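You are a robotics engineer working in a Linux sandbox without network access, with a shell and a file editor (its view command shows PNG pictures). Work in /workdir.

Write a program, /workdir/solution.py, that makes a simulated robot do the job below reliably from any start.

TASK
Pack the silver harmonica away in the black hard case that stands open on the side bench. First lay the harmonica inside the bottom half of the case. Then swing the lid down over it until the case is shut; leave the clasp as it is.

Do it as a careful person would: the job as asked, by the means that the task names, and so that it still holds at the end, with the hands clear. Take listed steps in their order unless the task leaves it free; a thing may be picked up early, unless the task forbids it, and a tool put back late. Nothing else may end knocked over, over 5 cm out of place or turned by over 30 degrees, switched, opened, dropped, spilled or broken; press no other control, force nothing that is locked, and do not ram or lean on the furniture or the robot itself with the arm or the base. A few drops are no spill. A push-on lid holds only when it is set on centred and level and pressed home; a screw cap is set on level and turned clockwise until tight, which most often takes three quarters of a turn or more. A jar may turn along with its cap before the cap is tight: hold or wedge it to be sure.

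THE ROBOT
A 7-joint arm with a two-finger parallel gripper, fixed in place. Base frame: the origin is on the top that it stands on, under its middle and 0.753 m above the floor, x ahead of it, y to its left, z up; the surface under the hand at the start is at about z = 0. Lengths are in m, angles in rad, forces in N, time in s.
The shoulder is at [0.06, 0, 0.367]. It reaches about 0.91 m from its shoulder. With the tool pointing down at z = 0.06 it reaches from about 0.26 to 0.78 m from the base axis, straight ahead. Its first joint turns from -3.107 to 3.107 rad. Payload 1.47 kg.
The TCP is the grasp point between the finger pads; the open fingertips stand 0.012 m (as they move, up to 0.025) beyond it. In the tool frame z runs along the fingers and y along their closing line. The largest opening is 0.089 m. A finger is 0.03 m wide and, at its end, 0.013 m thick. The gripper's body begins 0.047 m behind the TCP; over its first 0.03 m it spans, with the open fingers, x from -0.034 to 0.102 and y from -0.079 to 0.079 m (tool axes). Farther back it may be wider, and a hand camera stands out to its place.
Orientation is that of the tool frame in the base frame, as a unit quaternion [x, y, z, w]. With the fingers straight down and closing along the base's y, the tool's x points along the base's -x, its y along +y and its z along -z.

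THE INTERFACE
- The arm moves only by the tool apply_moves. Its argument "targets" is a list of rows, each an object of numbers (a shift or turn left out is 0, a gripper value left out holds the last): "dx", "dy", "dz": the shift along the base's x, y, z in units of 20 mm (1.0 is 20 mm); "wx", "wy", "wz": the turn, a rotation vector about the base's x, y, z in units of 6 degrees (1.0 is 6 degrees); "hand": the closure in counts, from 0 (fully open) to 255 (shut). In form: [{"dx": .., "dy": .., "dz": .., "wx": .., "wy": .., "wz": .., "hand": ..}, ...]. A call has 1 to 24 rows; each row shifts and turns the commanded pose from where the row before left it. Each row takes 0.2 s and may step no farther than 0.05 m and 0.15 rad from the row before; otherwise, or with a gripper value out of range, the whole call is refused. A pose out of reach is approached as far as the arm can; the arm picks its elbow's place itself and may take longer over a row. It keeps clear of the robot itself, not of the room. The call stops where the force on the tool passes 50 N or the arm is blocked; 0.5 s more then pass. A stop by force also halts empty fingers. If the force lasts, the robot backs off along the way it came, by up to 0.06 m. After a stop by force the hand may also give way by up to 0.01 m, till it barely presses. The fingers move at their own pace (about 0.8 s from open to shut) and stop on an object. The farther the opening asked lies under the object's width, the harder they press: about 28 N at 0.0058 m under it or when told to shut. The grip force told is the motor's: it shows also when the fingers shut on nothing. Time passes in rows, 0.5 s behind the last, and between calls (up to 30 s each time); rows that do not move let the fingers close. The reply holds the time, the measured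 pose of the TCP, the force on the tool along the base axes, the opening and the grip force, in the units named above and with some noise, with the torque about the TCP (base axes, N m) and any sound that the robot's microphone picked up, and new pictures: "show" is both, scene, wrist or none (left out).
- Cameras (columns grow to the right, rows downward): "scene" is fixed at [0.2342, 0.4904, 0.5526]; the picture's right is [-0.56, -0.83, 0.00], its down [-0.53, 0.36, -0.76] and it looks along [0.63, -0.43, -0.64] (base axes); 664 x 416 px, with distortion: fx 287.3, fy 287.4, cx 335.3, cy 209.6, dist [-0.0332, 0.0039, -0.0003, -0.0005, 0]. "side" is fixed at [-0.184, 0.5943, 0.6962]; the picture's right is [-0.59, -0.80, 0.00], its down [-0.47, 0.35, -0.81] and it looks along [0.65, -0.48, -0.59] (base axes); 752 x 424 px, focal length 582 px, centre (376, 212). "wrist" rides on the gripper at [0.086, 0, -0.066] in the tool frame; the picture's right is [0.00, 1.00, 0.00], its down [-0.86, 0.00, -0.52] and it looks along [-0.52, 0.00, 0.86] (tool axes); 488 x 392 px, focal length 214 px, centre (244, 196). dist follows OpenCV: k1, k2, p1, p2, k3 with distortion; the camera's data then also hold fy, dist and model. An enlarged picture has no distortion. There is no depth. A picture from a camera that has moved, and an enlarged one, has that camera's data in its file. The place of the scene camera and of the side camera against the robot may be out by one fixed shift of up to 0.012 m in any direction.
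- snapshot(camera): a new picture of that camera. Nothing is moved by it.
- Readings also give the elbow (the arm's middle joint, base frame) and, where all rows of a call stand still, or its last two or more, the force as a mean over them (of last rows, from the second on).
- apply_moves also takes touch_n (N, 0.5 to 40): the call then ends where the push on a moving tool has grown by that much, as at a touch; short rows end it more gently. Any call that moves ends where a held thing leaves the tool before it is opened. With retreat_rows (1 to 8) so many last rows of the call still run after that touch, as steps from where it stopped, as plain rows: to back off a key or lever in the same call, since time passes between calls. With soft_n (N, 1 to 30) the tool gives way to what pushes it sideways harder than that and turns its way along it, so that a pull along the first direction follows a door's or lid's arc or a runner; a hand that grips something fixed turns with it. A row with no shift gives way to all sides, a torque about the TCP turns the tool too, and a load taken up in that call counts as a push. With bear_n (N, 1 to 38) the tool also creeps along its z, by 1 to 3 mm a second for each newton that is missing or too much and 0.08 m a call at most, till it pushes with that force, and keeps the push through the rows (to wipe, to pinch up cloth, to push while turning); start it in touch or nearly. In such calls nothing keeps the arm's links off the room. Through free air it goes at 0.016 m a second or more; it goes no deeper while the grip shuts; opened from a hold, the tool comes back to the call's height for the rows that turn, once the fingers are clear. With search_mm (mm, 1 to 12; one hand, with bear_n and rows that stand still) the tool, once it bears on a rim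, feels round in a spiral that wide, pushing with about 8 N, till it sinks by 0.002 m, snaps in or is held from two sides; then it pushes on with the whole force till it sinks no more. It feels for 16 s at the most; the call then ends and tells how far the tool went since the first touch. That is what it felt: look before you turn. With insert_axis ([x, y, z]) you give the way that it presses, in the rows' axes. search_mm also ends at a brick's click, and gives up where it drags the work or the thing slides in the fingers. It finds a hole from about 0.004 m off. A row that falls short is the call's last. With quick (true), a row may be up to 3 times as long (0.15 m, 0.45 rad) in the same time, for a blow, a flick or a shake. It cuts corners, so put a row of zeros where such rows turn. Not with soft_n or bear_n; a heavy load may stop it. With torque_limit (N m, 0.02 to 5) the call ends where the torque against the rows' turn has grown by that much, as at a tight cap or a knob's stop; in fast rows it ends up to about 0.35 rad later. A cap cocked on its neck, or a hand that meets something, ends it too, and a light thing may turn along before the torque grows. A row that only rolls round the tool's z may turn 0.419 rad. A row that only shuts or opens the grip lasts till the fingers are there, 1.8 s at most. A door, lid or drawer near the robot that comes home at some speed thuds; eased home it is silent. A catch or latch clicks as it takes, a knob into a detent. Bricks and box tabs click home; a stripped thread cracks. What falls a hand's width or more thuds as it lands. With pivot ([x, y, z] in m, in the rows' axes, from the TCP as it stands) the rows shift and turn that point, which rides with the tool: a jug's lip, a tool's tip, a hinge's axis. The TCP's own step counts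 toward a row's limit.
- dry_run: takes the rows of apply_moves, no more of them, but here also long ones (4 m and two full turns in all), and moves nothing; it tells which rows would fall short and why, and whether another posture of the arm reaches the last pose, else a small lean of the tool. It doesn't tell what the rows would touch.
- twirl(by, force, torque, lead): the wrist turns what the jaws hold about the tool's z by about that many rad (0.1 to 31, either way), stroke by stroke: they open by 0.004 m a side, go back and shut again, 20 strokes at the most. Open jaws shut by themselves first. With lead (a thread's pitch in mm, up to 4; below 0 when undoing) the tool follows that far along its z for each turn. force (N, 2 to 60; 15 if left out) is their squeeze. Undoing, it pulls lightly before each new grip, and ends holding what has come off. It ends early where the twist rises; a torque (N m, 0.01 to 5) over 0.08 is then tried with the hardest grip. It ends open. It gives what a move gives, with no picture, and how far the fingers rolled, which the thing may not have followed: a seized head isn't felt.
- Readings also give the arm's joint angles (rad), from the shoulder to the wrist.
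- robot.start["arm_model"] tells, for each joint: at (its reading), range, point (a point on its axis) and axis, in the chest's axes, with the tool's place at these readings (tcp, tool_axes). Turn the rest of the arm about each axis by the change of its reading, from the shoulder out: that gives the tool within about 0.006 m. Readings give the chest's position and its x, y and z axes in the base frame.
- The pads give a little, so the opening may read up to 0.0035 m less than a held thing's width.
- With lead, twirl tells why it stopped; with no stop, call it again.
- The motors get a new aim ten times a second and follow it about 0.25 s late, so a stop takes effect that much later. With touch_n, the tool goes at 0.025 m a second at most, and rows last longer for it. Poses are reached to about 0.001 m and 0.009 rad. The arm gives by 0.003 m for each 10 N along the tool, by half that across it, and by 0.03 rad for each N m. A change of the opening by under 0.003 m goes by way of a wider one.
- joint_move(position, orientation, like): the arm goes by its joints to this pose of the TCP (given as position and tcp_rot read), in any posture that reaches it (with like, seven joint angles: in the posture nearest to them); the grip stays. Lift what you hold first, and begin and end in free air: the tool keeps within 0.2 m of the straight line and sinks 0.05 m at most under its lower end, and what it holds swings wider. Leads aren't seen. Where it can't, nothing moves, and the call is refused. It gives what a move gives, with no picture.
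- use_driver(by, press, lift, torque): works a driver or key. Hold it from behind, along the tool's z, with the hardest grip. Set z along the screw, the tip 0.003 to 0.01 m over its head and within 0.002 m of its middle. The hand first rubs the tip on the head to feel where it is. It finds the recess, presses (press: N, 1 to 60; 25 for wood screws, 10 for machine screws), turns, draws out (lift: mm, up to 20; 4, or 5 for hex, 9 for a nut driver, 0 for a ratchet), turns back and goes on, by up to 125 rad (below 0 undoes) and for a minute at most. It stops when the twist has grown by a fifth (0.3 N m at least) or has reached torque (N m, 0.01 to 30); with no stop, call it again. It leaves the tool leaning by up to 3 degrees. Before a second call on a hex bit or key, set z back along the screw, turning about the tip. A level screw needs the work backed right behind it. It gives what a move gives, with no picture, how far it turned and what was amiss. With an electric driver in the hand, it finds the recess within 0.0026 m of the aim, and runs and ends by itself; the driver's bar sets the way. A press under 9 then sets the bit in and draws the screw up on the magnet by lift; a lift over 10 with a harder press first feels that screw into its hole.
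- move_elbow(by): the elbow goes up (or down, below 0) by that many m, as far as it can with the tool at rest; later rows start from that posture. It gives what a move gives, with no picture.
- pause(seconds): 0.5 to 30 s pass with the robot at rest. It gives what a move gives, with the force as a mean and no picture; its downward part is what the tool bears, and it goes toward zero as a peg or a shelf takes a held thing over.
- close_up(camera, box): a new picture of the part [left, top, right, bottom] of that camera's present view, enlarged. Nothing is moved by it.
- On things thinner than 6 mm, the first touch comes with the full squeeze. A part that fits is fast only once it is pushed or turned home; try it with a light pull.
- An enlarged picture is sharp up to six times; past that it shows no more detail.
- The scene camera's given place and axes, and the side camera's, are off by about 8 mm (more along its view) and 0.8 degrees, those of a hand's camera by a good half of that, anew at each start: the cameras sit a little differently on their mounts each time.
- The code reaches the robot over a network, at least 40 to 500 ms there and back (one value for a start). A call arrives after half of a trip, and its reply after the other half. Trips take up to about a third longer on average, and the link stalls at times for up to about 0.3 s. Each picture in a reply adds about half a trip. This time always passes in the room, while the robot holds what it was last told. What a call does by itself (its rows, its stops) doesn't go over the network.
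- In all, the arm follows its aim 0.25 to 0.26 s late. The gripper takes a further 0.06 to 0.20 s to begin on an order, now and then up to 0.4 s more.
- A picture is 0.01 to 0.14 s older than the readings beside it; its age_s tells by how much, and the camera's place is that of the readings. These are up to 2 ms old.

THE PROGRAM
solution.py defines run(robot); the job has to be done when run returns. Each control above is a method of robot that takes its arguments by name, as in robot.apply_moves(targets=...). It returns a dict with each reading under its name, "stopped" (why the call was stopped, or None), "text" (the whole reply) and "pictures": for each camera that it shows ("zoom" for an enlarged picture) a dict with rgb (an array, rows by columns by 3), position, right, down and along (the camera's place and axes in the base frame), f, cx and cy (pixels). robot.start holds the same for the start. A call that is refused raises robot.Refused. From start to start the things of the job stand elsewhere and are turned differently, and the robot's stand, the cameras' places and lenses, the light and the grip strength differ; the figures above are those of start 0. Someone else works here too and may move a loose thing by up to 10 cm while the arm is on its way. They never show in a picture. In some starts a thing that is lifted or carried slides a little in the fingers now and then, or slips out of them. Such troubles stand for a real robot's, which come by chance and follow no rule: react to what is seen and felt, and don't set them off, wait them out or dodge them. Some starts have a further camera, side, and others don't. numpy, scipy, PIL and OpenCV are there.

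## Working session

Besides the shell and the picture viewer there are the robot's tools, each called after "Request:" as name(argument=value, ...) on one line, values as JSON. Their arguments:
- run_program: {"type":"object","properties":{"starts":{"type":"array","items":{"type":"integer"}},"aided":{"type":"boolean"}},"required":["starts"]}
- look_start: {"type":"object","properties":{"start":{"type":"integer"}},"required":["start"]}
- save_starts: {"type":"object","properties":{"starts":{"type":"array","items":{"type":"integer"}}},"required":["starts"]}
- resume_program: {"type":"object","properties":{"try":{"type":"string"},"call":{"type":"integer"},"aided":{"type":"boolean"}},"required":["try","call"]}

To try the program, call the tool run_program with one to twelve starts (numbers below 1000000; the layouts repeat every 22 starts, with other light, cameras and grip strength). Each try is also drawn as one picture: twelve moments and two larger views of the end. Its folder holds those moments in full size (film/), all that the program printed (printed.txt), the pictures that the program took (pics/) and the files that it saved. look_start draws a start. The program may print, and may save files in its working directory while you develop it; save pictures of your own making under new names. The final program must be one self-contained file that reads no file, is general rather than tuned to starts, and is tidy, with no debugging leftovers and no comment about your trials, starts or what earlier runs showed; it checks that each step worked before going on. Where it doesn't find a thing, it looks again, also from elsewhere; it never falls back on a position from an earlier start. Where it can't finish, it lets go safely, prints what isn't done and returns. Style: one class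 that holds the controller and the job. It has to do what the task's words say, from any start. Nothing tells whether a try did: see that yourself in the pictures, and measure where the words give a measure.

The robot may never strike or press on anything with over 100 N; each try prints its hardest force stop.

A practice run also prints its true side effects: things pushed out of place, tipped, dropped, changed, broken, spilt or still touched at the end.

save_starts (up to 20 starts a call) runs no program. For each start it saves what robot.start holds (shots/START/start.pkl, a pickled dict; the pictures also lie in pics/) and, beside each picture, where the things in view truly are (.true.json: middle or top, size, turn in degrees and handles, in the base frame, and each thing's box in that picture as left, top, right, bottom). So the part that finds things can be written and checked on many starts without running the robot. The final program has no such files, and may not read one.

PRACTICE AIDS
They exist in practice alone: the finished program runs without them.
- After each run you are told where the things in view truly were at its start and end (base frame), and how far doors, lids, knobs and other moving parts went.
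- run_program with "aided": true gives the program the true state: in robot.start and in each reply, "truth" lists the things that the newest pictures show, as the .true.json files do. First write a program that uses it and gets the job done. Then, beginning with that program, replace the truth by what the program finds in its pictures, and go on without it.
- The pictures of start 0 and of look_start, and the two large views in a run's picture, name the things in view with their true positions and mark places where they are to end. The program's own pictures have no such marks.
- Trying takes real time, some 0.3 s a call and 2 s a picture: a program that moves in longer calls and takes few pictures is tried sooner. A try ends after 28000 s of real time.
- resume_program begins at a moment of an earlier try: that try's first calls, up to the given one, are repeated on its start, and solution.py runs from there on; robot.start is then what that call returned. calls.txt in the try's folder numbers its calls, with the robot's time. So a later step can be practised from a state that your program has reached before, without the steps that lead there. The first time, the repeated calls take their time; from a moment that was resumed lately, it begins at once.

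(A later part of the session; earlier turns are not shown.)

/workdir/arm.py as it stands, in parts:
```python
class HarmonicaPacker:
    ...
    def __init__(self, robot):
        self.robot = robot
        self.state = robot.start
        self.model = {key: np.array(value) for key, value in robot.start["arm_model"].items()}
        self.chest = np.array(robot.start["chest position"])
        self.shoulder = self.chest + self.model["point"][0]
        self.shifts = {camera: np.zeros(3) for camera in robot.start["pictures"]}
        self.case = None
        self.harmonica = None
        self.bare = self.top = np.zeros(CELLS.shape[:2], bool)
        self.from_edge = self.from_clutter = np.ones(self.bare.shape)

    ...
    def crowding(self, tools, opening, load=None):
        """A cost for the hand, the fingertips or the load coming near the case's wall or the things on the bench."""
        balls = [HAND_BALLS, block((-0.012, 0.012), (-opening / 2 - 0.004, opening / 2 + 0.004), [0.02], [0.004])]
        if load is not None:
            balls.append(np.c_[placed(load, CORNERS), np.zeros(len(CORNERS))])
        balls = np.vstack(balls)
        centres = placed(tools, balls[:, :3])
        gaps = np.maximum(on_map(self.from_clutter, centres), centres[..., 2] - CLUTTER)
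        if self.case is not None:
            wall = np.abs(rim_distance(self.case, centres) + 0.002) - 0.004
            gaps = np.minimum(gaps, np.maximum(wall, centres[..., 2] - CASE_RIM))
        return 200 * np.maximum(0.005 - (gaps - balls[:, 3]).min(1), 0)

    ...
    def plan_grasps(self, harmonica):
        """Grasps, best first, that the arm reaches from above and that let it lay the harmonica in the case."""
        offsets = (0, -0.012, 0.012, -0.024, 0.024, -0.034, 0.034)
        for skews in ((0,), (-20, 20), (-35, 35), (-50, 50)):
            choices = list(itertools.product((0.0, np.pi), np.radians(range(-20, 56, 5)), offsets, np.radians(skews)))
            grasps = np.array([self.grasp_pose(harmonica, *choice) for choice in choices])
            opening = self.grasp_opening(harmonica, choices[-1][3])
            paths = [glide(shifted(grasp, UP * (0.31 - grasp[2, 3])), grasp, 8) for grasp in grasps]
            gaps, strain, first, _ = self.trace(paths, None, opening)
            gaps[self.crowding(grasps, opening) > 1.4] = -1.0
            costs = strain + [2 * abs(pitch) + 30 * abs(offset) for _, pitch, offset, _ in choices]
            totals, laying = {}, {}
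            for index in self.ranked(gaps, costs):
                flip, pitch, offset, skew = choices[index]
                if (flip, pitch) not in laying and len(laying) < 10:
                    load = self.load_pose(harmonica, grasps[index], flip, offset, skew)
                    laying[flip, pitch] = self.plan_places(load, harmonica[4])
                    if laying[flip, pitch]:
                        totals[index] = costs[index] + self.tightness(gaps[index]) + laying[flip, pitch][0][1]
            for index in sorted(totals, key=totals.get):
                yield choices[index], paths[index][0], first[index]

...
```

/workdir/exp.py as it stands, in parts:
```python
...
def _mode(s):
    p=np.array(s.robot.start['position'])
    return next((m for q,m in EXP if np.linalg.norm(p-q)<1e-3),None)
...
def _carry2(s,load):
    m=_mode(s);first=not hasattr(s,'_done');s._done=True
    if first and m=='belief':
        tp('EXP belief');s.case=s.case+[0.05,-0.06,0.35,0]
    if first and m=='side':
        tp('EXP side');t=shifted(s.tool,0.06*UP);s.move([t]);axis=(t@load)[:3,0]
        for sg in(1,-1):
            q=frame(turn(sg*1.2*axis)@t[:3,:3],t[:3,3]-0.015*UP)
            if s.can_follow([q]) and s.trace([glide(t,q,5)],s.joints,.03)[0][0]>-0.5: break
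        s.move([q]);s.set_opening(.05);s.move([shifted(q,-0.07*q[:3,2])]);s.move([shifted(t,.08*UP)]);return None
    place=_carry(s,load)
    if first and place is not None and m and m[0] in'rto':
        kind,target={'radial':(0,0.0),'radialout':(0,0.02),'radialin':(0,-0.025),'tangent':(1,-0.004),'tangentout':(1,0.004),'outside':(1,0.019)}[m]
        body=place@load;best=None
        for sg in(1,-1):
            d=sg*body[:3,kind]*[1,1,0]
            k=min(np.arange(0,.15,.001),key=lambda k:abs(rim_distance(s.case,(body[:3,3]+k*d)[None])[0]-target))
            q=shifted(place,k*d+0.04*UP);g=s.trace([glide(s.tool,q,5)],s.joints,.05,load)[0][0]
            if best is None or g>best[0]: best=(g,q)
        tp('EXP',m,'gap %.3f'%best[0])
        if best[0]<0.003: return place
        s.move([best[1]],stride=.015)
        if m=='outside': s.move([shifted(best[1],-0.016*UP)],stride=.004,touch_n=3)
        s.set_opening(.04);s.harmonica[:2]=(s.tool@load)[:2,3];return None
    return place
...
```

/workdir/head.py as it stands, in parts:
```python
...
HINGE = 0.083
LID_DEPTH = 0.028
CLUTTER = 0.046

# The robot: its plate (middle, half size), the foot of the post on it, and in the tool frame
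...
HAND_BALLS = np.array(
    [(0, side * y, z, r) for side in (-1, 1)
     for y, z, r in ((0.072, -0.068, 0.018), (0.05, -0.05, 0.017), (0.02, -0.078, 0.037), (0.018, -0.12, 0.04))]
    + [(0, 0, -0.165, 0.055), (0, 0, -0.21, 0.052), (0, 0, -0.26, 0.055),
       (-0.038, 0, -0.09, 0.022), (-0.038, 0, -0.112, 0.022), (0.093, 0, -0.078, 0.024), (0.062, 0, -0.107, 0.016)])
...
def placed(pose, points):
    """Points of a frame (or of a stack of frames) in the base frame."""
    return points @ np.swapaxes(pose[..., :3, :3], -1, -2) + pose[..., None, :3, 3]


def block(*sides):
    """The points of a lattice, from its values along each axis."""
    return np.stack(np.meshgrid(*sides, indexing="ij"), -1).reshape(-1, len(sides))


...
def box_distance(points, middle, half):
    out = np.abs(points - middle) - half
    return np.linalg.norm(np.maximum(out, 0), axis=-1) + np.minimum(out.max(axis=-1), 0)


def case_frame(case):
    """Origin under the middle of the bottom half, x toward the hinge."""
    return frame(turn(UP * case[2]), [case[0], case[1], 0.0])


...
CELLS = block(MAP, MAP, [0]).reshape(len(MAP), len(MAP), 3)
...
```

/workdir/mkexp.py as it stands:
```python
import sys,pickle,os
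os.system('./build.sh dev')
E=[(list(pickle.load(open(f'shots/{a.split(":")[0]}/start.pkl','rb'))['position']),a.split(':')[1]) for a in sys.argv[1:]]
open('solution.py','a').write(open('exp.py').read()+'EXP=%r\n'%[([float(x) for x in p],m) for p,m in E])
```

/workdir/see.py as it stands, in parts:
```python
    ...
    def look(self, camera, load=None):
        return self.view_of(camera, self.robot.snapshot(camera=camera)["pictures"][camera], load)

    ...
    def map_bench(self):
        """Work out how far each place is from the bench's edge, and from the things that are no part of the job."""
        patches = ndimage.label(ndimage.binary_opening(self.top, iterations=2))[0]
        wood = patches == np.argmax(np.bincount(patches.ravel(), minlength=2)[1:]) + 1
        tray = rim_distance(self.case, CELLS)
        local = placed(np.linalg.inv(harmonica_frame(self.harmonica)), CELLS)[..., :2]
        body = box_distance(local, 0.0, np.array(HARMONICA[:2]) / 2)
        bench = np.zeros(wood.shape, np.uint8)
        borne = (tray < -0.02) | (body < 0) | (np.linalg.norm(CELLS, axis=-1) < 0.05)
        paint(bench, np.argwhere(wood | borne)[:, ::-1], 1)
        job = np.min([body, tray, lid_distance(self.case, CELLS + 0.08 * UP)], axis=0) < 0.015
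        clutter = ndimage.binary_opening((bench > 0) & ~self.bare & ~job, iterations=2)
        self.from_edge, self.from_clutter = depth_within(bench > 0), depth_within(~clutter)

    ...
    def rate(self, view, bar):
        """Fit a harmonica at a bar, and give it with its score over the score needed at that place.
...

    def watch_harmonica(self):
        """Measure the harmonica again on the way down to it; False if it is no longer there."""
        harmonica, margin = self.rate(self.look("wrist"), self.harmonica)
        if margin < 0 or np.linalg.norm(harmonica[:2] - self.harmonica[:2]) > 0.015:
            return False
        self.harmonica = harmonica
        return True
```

View /workdir/pics/m1.png

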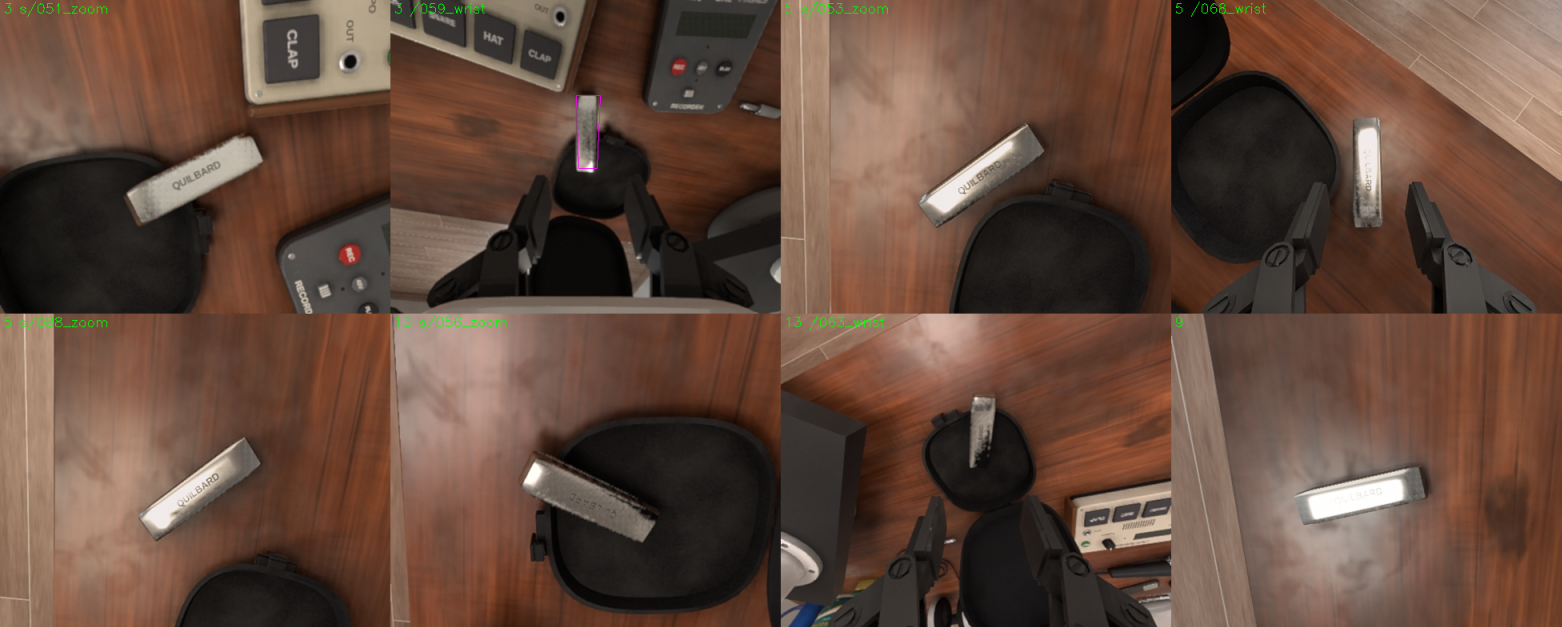

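```bash
cd /workdir && python3 - <<'EOF'
def sub(f,a,b):
    s=open(f).read();assert s.count(a)==1,(f,a,s.count(a));open(f,'w').write(s.replace(a,b))
sub('head.py','LID_DEPTH = 0.028\n','LID_DEPTH = 0.028\nCLASP = (np.array([-0.089, -0.008, 0.0]), np.array([0.012, 0.022, 0.03]))\n')
sub('see.py','''        self.from_edge, self.from_clutter =''','''        clutter |= box_distance(placed(np.linalg.inv(case_frame(self.case)), CELLS), *CLASP) < 0
        self.from_edge, self.from_clutter =''')
sub('see.py',"from the bench's edge, and from the things that are no part of the job.","from the bench's edge, and from the things that are to be left alone.")
sub('arm.py','''        balls = [HAND_BALLS, block((-0.012, 0.012), (-opening / 2 - 0.004, opening / 2 + 0.004), [0.02], [0.004])]
''','''        balls = [HAND_BALLS] + [block((-0.011, 0.011), (-opening / 2 - radius, opening / 2 + radius), [z], [radius])
                                for z, radius in ((0.02, 0.004), (0.005, 0.006), (-0.01, 0.007))]
''')
sub('arm.py','opening) > 1.4]','opening) > 0.5]')
sub('arm.py','        self.harmonica = None\n','        self.harmonica = None\n        self.missed_at = np.full(2, np.inf)\n')
s=open('see.py').read()
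a=s.index('    def watch_harmonica')
s=s[:a]+'''    def watch_harmonica(self):
        """Measure the harmonica again on the way down to it; False if it seems to be no longer there.

        A poor view does not count where the last one was poor too and the harmonica proved to be still there.
        """
        harmonica, margin = self.rate(self.look("wrist"), self.harmonica)
        if margin > 0 and np.linalg.norm(harmonica[:2] - self.harmonica[:2]) < 0.015:
            self.harmonica = harmonica
        elif np.linalg.norm(self.missed_at - self.harmonica[:2]) > 0.012:
            self.missed_at = self.harmonica[:2].copy()
            return False
        return True

'''
open('see.py','w').write(s)
sub('exp.py',"m=_mode(s);first=not hasattr(s,'_done');s._done=True\n","m=_mode(s);first=not hasattr(s,'_done')\n    if m in('belief','side'): s._done=True\n")
sub('exp.py',"        body=place@load;best=None\n","        body=place@load;best=None;s._done=True\n")
EOF
python3 mkexp.py 3:radial 4:tangent 5:outside 9:radialout 10:tangentout 18:tangent 19:outside 20:radial
```

```text
1127 solution.py
```

Request:
run_program(starts=[3,4,5,9,10,18,19,20], aided=true)

```text
start 3: the program ran to its end; ended at 197 s after 106 calls; force stops 0; side effects: none; picture: runs/010_start3/film.png
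truly, at the start (base frame, m): harmonica middle [0.371, 0.377, 0.011], turned -56.0 degrees; hard case middle [0.296, 0.234, 0.01], turned 40.0 degrees; hard case lid middle [0.231, 0.31, 0.103], turned to 90.0 degrees (shut 0.0, open 110.0); hat pad middle [0.525, 0.226, 0.035], slid to -0.0 (shut 0.0, open 0.002); clap pad middle [0.489, 0.197, 0.035], slid to -0.0 (shut 0.0, open 0.002); snare pad middle [0.561, 0.255, 0.035], slid to -0.0 (shut 0.0, open 0.002); hard case clasp middle [0.365, 0.177, 0.023], slid to 0.016 (shut 0.0, open 0.016); kick pad middle [0.597, 0.284, 0.035], slid to -0.0 (shut 0.0, open 0.002); tempo knob middle [0.556, 0.158, 0.039], turned to 135.0 degrees (shut 0.0, open 270.0); drum machine middle [0.566, 0.212, 0.017], turned -141.0 degrees; start button middle [0.525, 0.135, 0.034], slid to -0.0 (shut 0.0, open 0.002); orange usb stick middle [0.602, 0.373, 0.004], turned -135.0 degrees; record button middle [0.403, 0.077, 0.032], slid to -0.0 (shut 0.0, open 0.002); recorder power switch middle [0.371, 0.076, 0.033], slid to 0.0 (shut 0.0, open 0.011); recorder phantom power button middle [0.389, 0.056, 0.032], slid to -0.0 (shut 0.0, open 0.002); yellow jack plug middle [0.684, 0.405, 0.007], turned -174.0 degrees
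truly, at the end (base frame, m): harmonica middle [0.291, 0.237, 0.017], turned -22.0 degrees; hard case middle [0.296, 0.234, 0.01], turned 40.0 degrees; hard case lid middle [0.294, 0.236, 0.034], turned to -0.0 degrees (shut 0.0, open 110.0); hard case clasp middle [0.364, 0.177, 0.023], slid to 0.016 (shut 0.0, open 0.016); clap pad middle [0.489, 0.197, 0.035], slid to -0.0 (shut 0.0, open 0.002); recorder power switch middle [0.371, 0.076, 0.033], slid to 0.0 (shut 0.0, open 0.011); hat pad middle [0.525, 0.226, 0.035], slid to -0.0 (shut 0.0, open 0.002); record button middle [0.403, 0.077, 0.032], slid to -0.0 (shut 0.0, open 0.002); recorder phantom power button middle [0.389, 0.056, 0.032], slid to -0.0 (shut 0.0, open 0.002); snare pad middle [0.561, 0.255, 0.035], slid to -0.0 (shut 0.0, open 0.002); start button middle [0.525, 0.135, 0.034], slid to -0.0 (shut 0.0, open 0.002); play button middle [0.375, 0.036, 0.032], slid to -0.0 (shut 0.0, open 0.002); tempo knob middle [0.556, 0.158, 0.039], turned to 135.0 degrees (shut 0.0, open 270.0); field recorder middle [0.41, 0.043, 0.015], turned -124.0 degrees; drum machine middle [0.566, 0.212, 0.017], turned -141.0 degrees; kick pad middle [0.597, 0.284, 0.035], slid to -0.0 (shut 0.0, open 0.002)
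truly, parts that move: hard case lid turns from 0 (shut) to 110 (open) degrees: 90 at the start, -0 to 90.1 on the way, -0 at the end; hat pad slides from 0 (shut) to 2 (open) mm: -0 at the start, -0 to -0 on the way, -0 at the end; clap pad slides from 0 (shut) to 2 (open) mm: -0 at the start, -0 to -0 on the way, -0 at the end; snare pad slides from 0 (shut) to 2 (open) mm: -0 at the start, -0 to -0 on the way, -0 at the end; hard case clasp slides from 0 (shut) to 16 (open) mm: 16 at the start, 16 to 16 on the way, 16 at the end; kick pad slides from 0 (shut) to 2 (open) mm: -0 at the start, -0 to -0 on the way, -0 at the end; tempo knob turns from 0 (shut) to 270 (open) degrees: 135 at the start, 135 to 135 on the way, 135 at the end; start button slides from 0 (shut) to 2 (open) mm: -0 at the start, -0 to -0 on the way, -0 at the end
The harmonica is in the case, and the lid is shut.

start 4: the program ran to its end; ended at 244 s after 133 calls; force stops 0; side effects: drive case was pushed out of place; picture: runs/010_start4/film.png
truly, at the start (base frame, m): harmonica middle [0.437, 0.526, 0.011], turned -35.0 degrees; hard case middle [0.278, 0.188, 0.01], turned 37.0 degrees; hard case lid middle [0.217, 0.268, 0.103], turned to 90.0 degrees (shut 0.0, open 110.0)
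truly, at the end (base frame, m): harmonica middle [0.23, 0.148, 0.017], turned 165.0 degrees; hard case middle [0.249, 0.144, 0.01], turned 30.0 degrees; hard case lid middle [0.247, 0.146, 0.034], turned to -0.0 degrees (shut 0.0, open 110.0); hard case clasp middle [0.305, 0.076, 0.023], slid to 0.016 (shut 0.0, open 0.016); recorder power switch middle [0.442, 0.147, 0.033], slid to 0.0 (shut 0.0, open 0.011); play button middle [0.446, 0.106, 0.032], slid to -0.0 (shut 0.0, open 0.002); recorder phantom power button middle [0.46, 0.127, 0.032], slid to -0.0 (shut 0.0, open 0.002); headphone plug middle [0.348, 0.051, 0.006], turned 45.0 degrees; record button middle [0.474, 0.148, 0.032], slid to -0.0 (shut 0.0, open 0.002); field recorder middle [0.481, 0.113, 0.015], turned -124.0 degrees; headphone lead middle [0.36, -0.049, 0.004]; clap pad middle [0.56, 0.267, 0.035], slid to -0.0 (shut 0.0, open 0.002); start button middle [0.596, 0.206, 0.034], slid to -0.0 (shut 0.0, open 0.002)
truly, parts that move: hard case lid turns from 0 (shut) to 110 (open) degrees: 90 at the start, -0 to 90 on the way, -0 at the end; hard case clasp slides from 0 (shut) to 16 (open) mm: 16 at the start, 16 to 16 on the way, 16 at the end; recorder power switch slides from 0 (shut) to 11 (open) mm: 0 at the start, 0 to 0 on the way, 0 at the end; recorder phantom power button slides from 0 (shut) to 2 (open) mm: -0 at the start, -0 to -0 on the way, -0 at the end; play button slides from 0 (shut) to 2 (open) mm: -0 at the start, -0 to -0 on the way, -0 at the end; record button slides from 0 (shut) to 2 (open) mm: -0 at the start, -0 to -0 on the way, -0 at the end; clap pad slides from 0 (shut) to 2 (open) mm: -0 at the start, -0 to -0 on the way, -0 at the end; start button slides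 from 0 (shut) to 2 (open) mm: -0 at the start, -0 to -0 on the way, -0 at the end
The harmonica is in the case, and the lid is shut.

start 5: the program ran to its end; ended at 186 s after 95 calls; force stops 0; side effects: none; picture: runs/010_start5/film.png
truly, at the start (base frame, m): harmonica middle [0.533, 0.625, 0.011], turned -96.0 degrees; hard case middle [0.356, 0.285, 0.01], turned 127.0 degrees; hard case lid middle [0.276, 0.224, 0.103], turned to 90.0 degrees (shut 0.0, open 110.0)
truly, at the end (base frame, m): harmonica middle [0.357, 0.283, 0.017], turned -98.0 degrees; hard case middle [0.356, 0.285, 0.01], turned 127.0 degrees; hard case lid middle [0.354, 0.283, 0.034], turned to -0.0 degrees (shut 0.0, open 110.0); hard case clasp middle [0.416, 0.35, 0.023], slid to 0.016 (shut 0.0, open 0.016); play button middle [0.517, 0.177, 0.032], slid to -0.0 (shut 0.0, open 0.002); recorder phantom power button middle [0.531, 0.198, 0.032], slid to -0.0 (shut 0.0, open 0.002); record button middle [0.545, 0.219, 0.032], slid to -0.0 (shut 0.0, open 0.002); headphone plug middle [0.419, 0.122, 0.006], turned 45.0 degrees; field recorder middle [0.552, 0.184, 0.015], turned -124.0 degrees; clap pad middle [0.631, 0.338, 0.035], slid to -0.0 (shut 0.0, open 0.002); headphone lead middle [0.431, 0.022, 0.004]; start button middle [0.666, 0.277, 0.034], slid to -0.0 (shut 0.0, open 0.002)
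truly, parts that move: hard case lid turns from 0 (shut) to 110 (open) degrees: 90 at the start, -0 to 90 on the way, -0 at the end; hard case clasp slides from 0 (shut) to 16 (open) mm: 16 at the start, 16 to 16 on the way, 16 at the end; play button slides from 0 (shut) to 2 (open) mm: -0 at the start, -0 to -0 on the way, -0 at the end; record button slides from 0 (shut) to 2 (open) mm: -0 at the start, -0 to -0 on the way, -0 at the end; clap pad slides from 0 (shut) to 2 (open) mm: -0 at the start, -0 to -0 on the way, -0 at the end; start button slides from 0 (shut) to 2 (open) mm: -0 at the start, -0 to -0 on the way, -0 at the end; recorder power switch slides from 0 (shut) to 11 (open) mm: 0 at the start, 0 to 0 on the way, 0 at the end; recorder phantom power button slides from 0 (shut) to 2 (open) mm: -0 at the start, -0 to -0 on the way, -0 at the end
The harmonica is in the case, and the lid is shut.

start 9: the program ran to its end; ended at 164 s after 74 calls; force stops 0; side effects: harmonica on the floor; harmonica was dropped, not set down; picture: runs/010_start9/film.png
truly, at the start (base frame, m): harmonica middle [0.421, 0.463, 0.011], turned -50.0 degrees; hard case middle [0.238, 0.317, 0.01], turned -130.0 degrees; hard case lid middle [0.316, 0.253, 0.103], turned to 90.0 degrees (shut 0.0, open 110.0); hard case clasp middle [0.161, 0.36, 0.023], slid to 0.016 (shut 0.0, open 0.016)
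truly, at the end (base frame, m): harmonica middle [-0.285, 0.395, -0.742], turned -168.0 degrees; hard case middle [0.238, 0.317, 0.01], turned -130.0 degrees; hard case lid middle [0.316, 0.253, 0.103], turned to 90.0 degrees (shut 0.0, open 110.0); orange usb stick middle [0.638, 0.409, 0.004], turned -135.0 degrees; kick pad middle [0.632, 0.319, 0.035], slid to -0.0 (shut 0.0, open 0.002); snare pad middle [0.596, 0.29, 0.035], slid to -0.0 (shut 0.0, open 0.002); hat pad middle [0.56, 0.261, 0.035], slid to -0.0 (shut 0.0, open 0.002); yellow jack plug middle [0.719, 0.441, 0.007], turned -174.0 degrees; drum machine power switch middle [0.664, 0.294, 0.035], slid to 0.0 (shut 0.0, open 0.011); clap pad middle [0.525, 0.232, 0.035], slid to -0.0 (shut 0.0, open 0.002); yellow jack plug middle [0.762, 0.483, 0.007], turned 81.0 degrees; drum machine middle [0.601, 0.248, 0.017], turned -141.0 degrees; tempo knob middle [0.591, 0.193, 0.039], turned to 135.0 degrees (shut 0.0, open 270.0)
truly, parts that move: hard case lid turns from 0 (shut) to 110 (open) degrees: 90 at the start, 90 to 90 on the way, 90 at the end; hard case clasp slides from 0 (shut) to 16 (open) mm: 16 at the start, 16 to 16 on the way, 16 at the end; record button slides from 0 (shut) to 2 (open) mm: -0 at the start, -0 to -0 on the way, -0 at the end; play button slides from 0 (shut) to 2 (open) mm: -0 at the start, -0 to -0 on the way, -0 at the end; clap pad slides from 0 (shut) to 2 (open) mm: -0 at the start, -0 to -0 on the way, -0 at the end; hat pad slides from 0 (shut) to 2 (open) mm: -0 at the start, -0 to -0 on the way, -0 at the end; recorder phantom power button slides from 0 (shut) to 2 (open) mm: -0 at the start, -0 to -0 on the way, -0 at the end; snare pad slides from 0 (shut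) to 2 (open) mm: -0 at the start, -0 to -0 on the way, -0 at the end
Not done: the harmonica is not in the case, and the lid is not shut (the harmonica was not found).

start 10: the program ran to its end; ended at 143 s after 80 calls; force stops 0; side effects: none; picture: runs/010_start10/film.png
truly, at the start (base frame, m): harmonica middle [0.481, 0.634, 0.011], turned -155.0 degrees; hard case middle [0.3, 0.343, 0.01], turned -15.0 degrees; hard case lid middle [0.326, 0.441, 0.103], turned to 90.0 degrees (shut 0.0, open 110.0); hard case clasp middle [0.293, 0.255, 0.023], slid to 0.016 (shut 0.0, open 0.016)
truly, at the end (base frame, m): harmonica middle [0.191, 0.289, 0.014], turned -54.0 degrees; hard case middle [0.3, 0.343, 0.01], turned -15.0 degrees; hard case lid middle [0.326, 0.441, 0.103], turned to 90.0 degrees (shut 0.0, open 110.0); kick pad middle [0.632, 0.319, 0.035], slid to -0.0 (shut 0.0, open 0.002); orange usb stick middle [0.638, 0.409, 0.004], turned -135.0 degrees; snare pad middle [0.596, 0.29, 0.035], slid to -0.0 (shut 0.0, open 0.002); hat pad middle [0.56, 0.261, 0.035], slid to -0.0 (shut 0.0, open 0.002); yellow jack plug middle [0.719, 0.441, 0.007], turned -174.0 degrees; clap pad middle [0.525, 0.232, 0.035], slid to -0.0 (shut 0.0, open 0.002); yellow jack plug middle [0.762, 0.483, 0.007], turned 81.0 degrees; drum machine middle [0.601, 0.248, 0.017], turned -141.0 degrees; tempo knob middle [0.591, 0.193, 0.039], turned to 135.0 degrees (shut 0.0, open 270.0); yellow patch lead middle [0.814, 0.388, 0.004]; blue jack plug middle [0.825, 0.547, 0.007], turned -174.0 degrees
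truly, parts that move: hard case lid turns from 0 (shut) to 110 (open) degrees: 90 at the start, 90 to 90 on the way, 90 at the end; hard case clasp slides from 0 (shut) to 16 (open) mm: 16 at the start, 16 to 16 on the way, 16 at the end; recorder power switch slides from 0 (shut) to 11 (open) mm: 0 at the start, 0 to 0 on the way, 0 at the end; record button slides from 0 (shut) to 2 (open) mm: -0 at the start, -0 to -0 on the way, -0 at the end; recorder phantom power button slides from 0 (shut) to 2 (open) mm: -0 at the start, -0 to -0 on the way, -0 at the end; clap pad slides from 0 (shut) to 2 (open) mm: -0 at the start, -0 to -0 on the way, -0 at the end; play button slides from 0 (shut) to 2 (open) mm: -0 at the start, -0 to -0 on the way, -0 at the end; hat pad slides from 0 (shut) to 2 (open) mm: -0 at the start, -0 to -0 on the way, -0 at the end
Not done: the harmonica is not in the case, and the lid is not shut (the harmonica was not found).

start 18: the program ran to its end; ended at 160 s after 94 calls; force stops 0; side effects: none; picture: runs/010_start18/film.png
truly, at the start (base frame, m): harmonica middle [0.585, 0.569, 0.011], turned 82.0 degrees; hard case middle [0.273, 0.224, 0.01], turned 130.0 degrees; hard case lid middle [0.196, 0.159, 0.103], turned to 90.0 degrees (shut 0.0, open 110.0)
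truly, at the end (base frame, m): harmonica middle [0.296, 0.207, 0.017], turned -127.0 degrees; hard case middle [0.274, 0.223, 0.01], turned 130.0 degrees; hard case lid middle [0.272, 0.221, 0.034], turned to -0.0 degrees (shut 0.0, open 110.0); hard case clasp middle [0.33, 0.291, 0.023], slid to 0.016 (shut 0.0, open 0.016); clap pad middle [0.489, 0.197, 0.035], slid to -0.0 (shut 0.0, open 0.002); record button middle [0.403, 0.077, 0.032], slid to -0.0 (shut 0.0, open 0.002); recorder phantom power button middle [0.389, 0.056, 0.032], slid to -0.0 (shut 0.0, open 0.002); hat pad middle [0.525, 0.226, 0.035], slid to -0.0 (shut 0.0, open 0.002); play button middle [0.375, 0.036, 0.032], slid to -0.0 (shut 0.0, open 0.002); start button middle [0.525, 0.135, 0.034], slid to -0.0 (shut 0.0, open 0.002); snare pad middle [0.561, 0.255, 0.035], slid to -0.0 (shut 0.0, open 0.002); field recorder middle [0.41, 0.043, 0.015], turned -124.0 degrees; tempo knob middle [0.556, 0.158, 0.039], turned to 135.0 degrees (shut 0.0, open 270.0); drum machine middle [0.566, 0.212, 0.017], turned -141.0 degrees; kick pad middle [0.597, 0.284, 0.035], slid to -0.0 (shut 0.0, open 0.002); headphone plug middle [0.278, -0.019, 0.006], turned 45.0 degrees
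truly, parts that move: hard case lid turns from 0 (shut) to 110 (open) degrees: 90 at the start, -0 to 90.1 on the way, -0 at the end; hard case clasp slides from 0 (shut) to 16 (open) mm: 16 at the start, 16 to 16 on the way, 16 at the end; clap pad slides from 0 (shut) to 2 (open) mm: -0 at the start, -0 to -0 on the way, -0 at the end; record button slides from 0 (shut) to 2 (open) mm: -0 at the start, -0 to -0 on the way, -0 at the end; hat pad slides from 0 (shut) to 2 (open) mm: -0 at the start, -0 to -0 on the way, -0 at the end; play button slides from 0 (shut) to 2 (open) mm: -0 at the start, -0 to -0 on the way, -0 at the end; start button slides from 0 (shut) to 2 (open) mm: -0 at the start, -0 to -0 on the way, -0 at the end; snare pad slides from 0 (shut) to 2 (open) mm: -0 at the start, -0 to -0 on the way, -0 at the end
The harmonica is in the case, and the lid is shut.

start 19: the program ran to its end; ended at 230 s after 109 calls; force stops 0; side effects: none; picture: runs/010_start19/film.png
truly, at the start (base frame, m): harmonica middle [0.577, 0.639, 0.011], turned -120.0 degrees; hard case middle [0.293, 0.252, 0.01], turned 63.0 degrees; hard case lid middle [0.203, 0.297, 0.103], turned to 90.0 degrees (shut 0.0, open 110.0); play button middle [0.411, 0.071, 0.032], slid to -0.0 (shut 0.0, open 0.002); recorder phantom power button middle [0.425, 0.092, 0.032], slid to -0.0 (shut 0.0, open 0.002); record button middle [0.439, 0.113, 0.032], slid to -0.0 (shut 0.0, open 0.002); recorder power switch middle [0.407, 0.111, 0.033], slid to 0.0 (shut 0.0, open 0.011); field recorder middle [0.445, 0.078, 0.015], turned -124.0 degrees; microphone plug middle [0.572, 0.027, 0.009], turned 15.0 degrees; silver headphones middle [0.471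, -0.232, 0.041], turned -135.0 degrees; headphone plug middle [0.313, 0.016, 0.006], turned 45.0 degrees; start button middle [0.56, 0.171, 0.034], slid to -0.0 (shut 0.0, open 0.002); headphone lead middle [0.325, -0.084, 0.004]; tempo knob middle [0.591, 0.193, 0.039], turned to 135.0 degrees (shut 0.0, open 270.0); clap pad middle [0.525, 0.232, 0.035], slid to -0.0 (shut 0.0, open 0.002); microphone lead middle [0.66, -0.087, 0.003]
truly, at the end (base frame, m): harmonica middle [0.287, 0.251, 0.017], turned 2.0 degrees; hard case middle [0.293, 0.252, 0.01], turned 63.0 degrees; hard case lid middle [0.29, 0.253, 0.034], turned to -0.0 degrees (shut 0.0, open 110.0); hard case clasp middle [0.377, 0.226, 0.023], slid to 0.016 (shut 0.0, open 0.016); clap pad middle [0.525, 0.232, 0.035], slid to -0.0 (shut 0.0, open 0.002); record button middle [0.439, 0.113, 0.032], slid to -0.0 (shut 0.0, open 0.002); recorder phantom power button middle [0.425, 0.092, 0.032], slid to -0.0 (shut 0.0, open 0.002); play button middle [0.411, 0.071, 0.032], slid to -0.0 (shut 0.0, open 0.002); hat pad middle [0.56, 0.261, 0.035], slid to -0.0 (shut 0.0, open 0.002); field recorder middle [0.445, 0.078, 0.015], turned -124.0 degrees; start button middle [0.56, 0.171, 0.034], slid to -0.0 (shut 0.0, open 0.002); snare pad middle [0.596, 0.29, 0.035], slid to -0.0 (shut 0.0, open 0.002); tempo knob middle [0.591, 0.193, 0.039], turned to 135.0 degrees (shut 0.0, open 270.0); headphone plug middle [0.313, 0.016, 0.006], turned 45.0 degrees; drum machine middle [0.601, 0.248, 0.017], turned -141.0 degrees; kick pad middle [0.632, 0.319, 0.035], slid to -0.0 (shut 0.0, open 0.002)
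truly, parts that move: hard case lid turns from 0 (shut) to 110 (open) degrees: 90 at the start, -0 to 90 on the way, -0 at the end; play button slides from 0 (shut) to 2 (open) mm: -0 at the start, -0 to -0 on the way, -0 at the end; recorder phantom power button slides from 0 (shut) to 2 (open) mm: -0 at the start, -0 to -0 on the way, -0 at the end; record button slides from 0 (shut) to 2 (open) mm: -0 at the start, -0 to -0 on the way, -0 at the end; recorder power switch slides from 0 (shut) to 11 (open) mm: 0 at the start, 0 to 0 on the way, 0 at the end; start button slides from 0 (shut) to 2 (open) mm: -0 at the start, -0 to -0 on the way, -0 at the end; tempo knob turns from 0 (shut) to 270 (open) degrees: 135 at the start, 135 to 135 on the way, 135 at the end; clap pad slides from 0 (shut) to 2 (open) mm: -0 at the start, -0 to -0 on the way, -0 at the end
The harmonica is in the case, and the lid is shut.

start 20: the program ran to its end; ended at 425 s after 215 calls; force stops 0; side effects: none; picture: runs/010_start20/film.png
truly, at the start (base frame, m): harmonica middle [0.493, 0.605, 0.011], turned 112.0 degrees; hard case middle [0.259, 0.315, 0.01], turned -146.0 degrees; hard case lid middle [0.316, 0.232, 0.103], turned to 90.0 degrees (shut 0.0, open 110.0); snare pad middle [0.49, 0.255, 0.035], slid to -0.0 (shut 0.0, open 0.002); hat pad middle [0.454, 0.226, 0.035], slid to -0.0 (shut 0.0, open 0.002); kick pad middle [0.526, 0.284, 0.035], slid to -0.0 (shut 0.0, open 0.002); tempo knob middle [0.485, 0.158, 0.039], turned to 135.0 degrees (shut 0.0, open 270.0); clap pad middle [0.419, 0.197, 0.035], slid to -0.0 (shut 0.0, open 0.002); start button middle [0.454, 0.135, 0.034], slid to -0.0 (shut 0.0, open 0.002); drum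 machine middle [0.495, 0.212, 0.017], turned -141.0 degrees; orange usb stick middle [0.532, 0.373, 0.004], turned -135.0 degrees
truly, at the end (base frame, m): harmonica middle [0.263, 0.303, 0.017], turned -86.0 degrees; hard case middle [0.259, 0.315, 0.01], turned -146.0 degrees; hard case lid middle [0.261, 0.312, 0.034], turned to -0.0 degrees (shut 0.0, open 110.0); hard case clasp middle [0.197, 0.378, 0.023], slid to 0.016 (shut 0.0, open 0.016); clap pad middle [0.419, 0.197, 0.035], slid to -0.0 (shut 0.0, open 0.002); hat pad middle [0.454, 0.226, 0.035], slid to -0.0 (shut 0.0, open 0.002); snare pad middle [0.49, 0.255, 0.035], slid to -0.0 (shut 0.0, open 0.002); record button middle [0.333, 0.077, 0.032], slid to -0.0 (shut 0.0, open 0.002); start button middle [0.454, 0.135, 0.034], slid to -0.0 (shut 0.0, open 0.002); tempo knob middle [0.485, 0.158, 0.039], turned to 135.0 degrees (shut 0.0, open 270.0); kick pad middle [0.526, 0.284, 0.035], slid to -0.0 (shut 0.0, open 0.002); play button middle [0.305, 0.036, 0.032], slid to -0.0 (shut 0.0, open 0.002); drum machine middle [0.495, 0.212, 0.017], turned -141.0 degrees; field recorder middle [0.339, 0.042, 0.015], turned -124.0 degrees; drum machine power switch middle [0.558, 0.258, 0.035], slid to 0.0 (shut 0.0, open 0.011); orange usb stick middle [0.532, 0.373, 0.004], turned -135.0 degrees
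truly, parts that move: hard case lid turns from 0 (shut) to 110 (open) degrees: 90 at the start, -0 to 90.1 on the way, -0 at the end; snare pad slides from 0 (shut) to 2 (open) mm: -0 at the start, -0 to -0 on the way, -0 at the end; hat pad slides from 0 (shut) to 2 (open) mm: -0 at the start, -0 to -0 on the way, -0 at the end; kick pad slides from 0 (shut) to 2 (open) mm: -0 at the start, -0 to -0 on the way, -0 at the end; tempo knob turns from 0 (shut) to 270 (open) degrees: 135 at the start, 135 to 135 on the way, 135 at the end; clap pad slides from 0 (shut) to 2 (open) mm: -0 at the start, -0 to -0 on the way, -0 at the end; start button slides from 0 (shut) to 2 (open) mm: -0 at the start, -0 to -0 on the way, -0 at the end; hard case clasp slides from 0 (shut) to 16 (open) mm: 16 at the start, 16 to 16 on the way, 16 at the end
The harmonica is in the case, and the lid is shut.
```

```bash
cd /workdir && python3 ev2.py runs/010* | sed 's/stopped in row [0-9]*: the force on the tool changed[^}]*/touch/g; s/stopped in row [0-9]*: the held thing left[^}]*/slip/g' | cut -c1-800; grep -v "^[0-9]* *pic\|agree\|follow_case\|sight_harm\|watch_harm\|inspect [aj]" runs/010_start4/trace.txt | awk '/EXP/{f=1} f' | cut -c1-150 | head -34
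```

```text
010_start10 i.96 w.98 w.96 <EXP tangentout gap 0.046> i.45 i.33 i.39 [inspect False] s.43 s.39 s.41 s.53 s.45 s.55 s.43 s.48 s.34
010_start18 i.98 w.93 w.91 <EXP tangent gap 0.028> i.92 room-20 w.93 w.83 i.79 room17 lid-0.0752
010_start19 i.99 w.96 w.98 ag0.59 ag0.59 <EXP outside gap 0.031> i.94 {drag touch} [drag None] [pick None] i.97 w.85 w.96 i.92 room21 lid-0.0715
010_start20 i.99 w.96 w.96 {carry slip} [carry None] i.99 w.99 w.99 {carry slip} [carry None] i.99 w.96 w.96 {carry slip} [carry None] i.99 w.96 w.96 {carry slip} [carry None] i.99 w.97 w.97 {carry slip} [carry None] i.99 w.99 w.95 <EXP radial gap 0.049> i.95 w.68 w.64 {carry slip} [carry None] i.96 w.79 w.74 i.95 room15 {swing_lid heard: thud touch} lid-0.0148
010_start3 i.95 w.94 w.96 <EXP radial gap 0.044> i.97 crowd0.30 w.50 [watch_harmonica False] [pick None] i.98 crowd0.32 w.48 w.56 i.97 room21 lid-0.0228
010_start4 i.97 crowd0.20 w.97 w.99 {carry slip} [carry None] i.73 w.98 w.98 {carry slip} [carry None] i.74 crowd0.48 w.60 [watch_harmonica False] [pick None] i.88 w.85 w.72 [case_has_moved True] <EXP tangent gap -0.009> i.81 room8 lid-0.0039
010_start5 i.97 w.97 w.97 <EXP outside gap 0.043> i.88 crowd0.48 w.94 w.97 i.97 room18 lid-0.069
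010_start9 i.93 w.98 w.98 <EXP radialout gap 0.032> {start heard: thud, thud} [inspect False] s.45 s.44 s.45 s.46 s.46 s.46 s.43 s.46 s.45
EXP tangent gap -0.009
103 lay_down apply t194 [0.2782, 0.1346, 0.0537] F [-0.5, 0.0, -0.4] w 0.0278 [0.6, 0.2, -0.0, 3.0, 0.0, -0.0, 0.8]
104 lay_down apply t197 [0.2783, 0.1346, 0.0363] F [-0.1, 0.2, 0.2] w 0.0278 [0.5, 0.3, 0.0, 2.9, -0.0, -0.1, 0.8] stopped in row 11: the force on the
>> lay_down None C [0.2463, 0.1424, 2.0995, 1.5739] H [0.2471, 0.1411, 2.2696, 0.028, 0.021, 0.0]
105 start apply t199 [0.2783, 0.1346, 0.0363] F [0.1, 0.3, 0.4] w 0.0453 [0.5, 0.3, 0.0, 2.9, -0.0, -0.1, 0.8]
106 start apply t201 [0.2787, 0.1359, 0.0862] F [-0.5, 0.0, -0.3] w 0.0453 [0.5, 0.0, 0.0, 3.0, 0.0, 0.1, 0.8]
   TRUE H [0.23, 0.148, 0.017] 165.0 0 C [0.249, 0.144, 0.01] 30.0
   fit inspect ([0.2316, 0.1451, 2.8858, 0.028, 0.021, 0.0065], 0.817)
>> inspect True C [0.2436, 0.1455, 2.0858, 1.54] H [0.2316, 0.1451, 2.8858, 0.028, 0.021, 0.0065] room 0.0089
112 swing_lid apply t211 [0.2837, 0.1687, 0.3315] F [0.6, -0.4, 0.9] w 0.0 [0.7, -0.7, -0.0, 2.6, -0.0, 1.2, -0.0]
113 swing_lid joint t214 [0.1802, 0.2671, 0.2833] F [-0.8, -0.2, -0.5] w 0.0 [1.1, -0.4, 0.0, 2.5, 0.1, 1.2, -1.0]
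114 swing_lid apply t216 [0.1812, 0.2672, 0.2831] F [-0.3, -0.2, -0.5] w 0.0 [1.1, -0.4, 0.0, 2.5, 0.1, 1.2, -1.0]
   TRUE H [0.23, 0.148, 0.017] 165.0 0 C [0.249, 0.144, 0.01] 30.0
   TRUE H [0.23, 0.148, 0.017] 165.0 0 C [0.249, 0.144, 0.01] 30.0
   TRUE H [0.23, 0.148, 0.017] 165.0 0 C [0.249, 0.144, 0.01] 30.0
>> case_has_moved False C [0.2436, 0.1455, 2.0858, 1.54] H [0.2316, 0.1451, 2.8858, 0.028, 0.021, 0.0065]
119 swing_lid apply t222 [0.1806, 0.2668, 0.1736] F [0.0, -1.3, 0.2] w 0.0 [1.1, -0.2, 0.0, 2.7, 0.1, 0.8, -1.1]
120 swing_lid apply t223 [0.1806, 0.267, 0.174] F [0.2, -0.7, 0.3] w 0.0 [1.1, -0.2, 0.0, 2.7, 0.1, 0.8, -1.1]
   TRUE H [0.23, 0.148, 0.017] 165.0 0 C [0.249, 0.144, 0.01] 30.0
   TRUE H [0.23, 0.148, 0.017] 165.0 0 C [0.249, 0.144, 0.01] 30.0
   TRUE H [0.23, 0.148, 0.017] 165.0 0 C [0.249, 0.144, 0.01] 30.0
>> case_has_moved False C [0.2436, 0.1455, 2.0858, 1.54] H [0.2316, 0.1451, 2.8858, 0.028, 0.021, 0.0065]
124 swing_lid apply t229 [0.2707, 0.1087, 0.0995] F [-0.4, 0.1, 0.2] w 0.0 [0.8, -0.0, -0.3, 2.9, -0.1, 0.5, -1.5]
125 swing_lid apply t230 [0.2732, 0.1035, 0.0836] F [-0.5, 0.7, 0.6] w 0.0 [0.8, 0.0, -0.3, 2.9, -0.1, 0.4, -1.5]
126 swing_lid apply t236 [0.273, 0.1041, 0.0661] F [-0.7, 0.1, 1.9] w 0.0 [0.7, 0.1, -0.3, 2.9, -0.0, 0.3, -1.6] stopped in row 24: the force on the t
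127 swing_lid apply t237 [0.2737, 0.1039, 0.1059] F [-0.8, 0.5, 0.0] w 0.0 [0.7, -0.1, -0.3, 2.9, -0.1, 0.5, -1.5]
>> swing_lid True C [0.2436, 0.1455, 2.0858, 1.54] H [0.2316, 0.1451, 2.8858, 0.028, 0.021, 0.0065]
128 measure_lid apply t240 [0.2716, 0.1031, 0.2681] F [-0.2, 0.4, 0.6] w 0.0 [0.7, -0.6, -0.2, 2.7, -0.2, 1.2, -1.5]
129 measure_lid joint t242 [0.2795, 0.1743, 0.3419] F [-0.8, 0.0, -0.9] w 0.0 [0.7, -0.7, 0.0, 2.6, 0.0, 1.2, 0.0]
130 measure_lid apply t243 [0.2795, 0.1739, 0.3411] F [0.2, -1.3, -0.1] w 0.0 [0.7, -0.7, -0.0, 2.6, 0.0, 1.2, -0.0]
   TRUE H [0.23, 0.148, 0.017] 165.0 0 C [0.249, 0.144, 0.01] 30.0
   TRUE H [0.23, 0.148, 0.017] 165.0 0 C [0.249, 0.144, 0.01] 30.0
   TRUE H [0.23, 0.148, 0.017] 165.0 0 C [0.249, 0.144, 0.01] 30.0
>> measure_lid None C [0.2453, 0.1425, 2.0601, -0.0039] H [0.2316, 0.1451, 2.8858, 0.028, 0.021, 0.0065]
```

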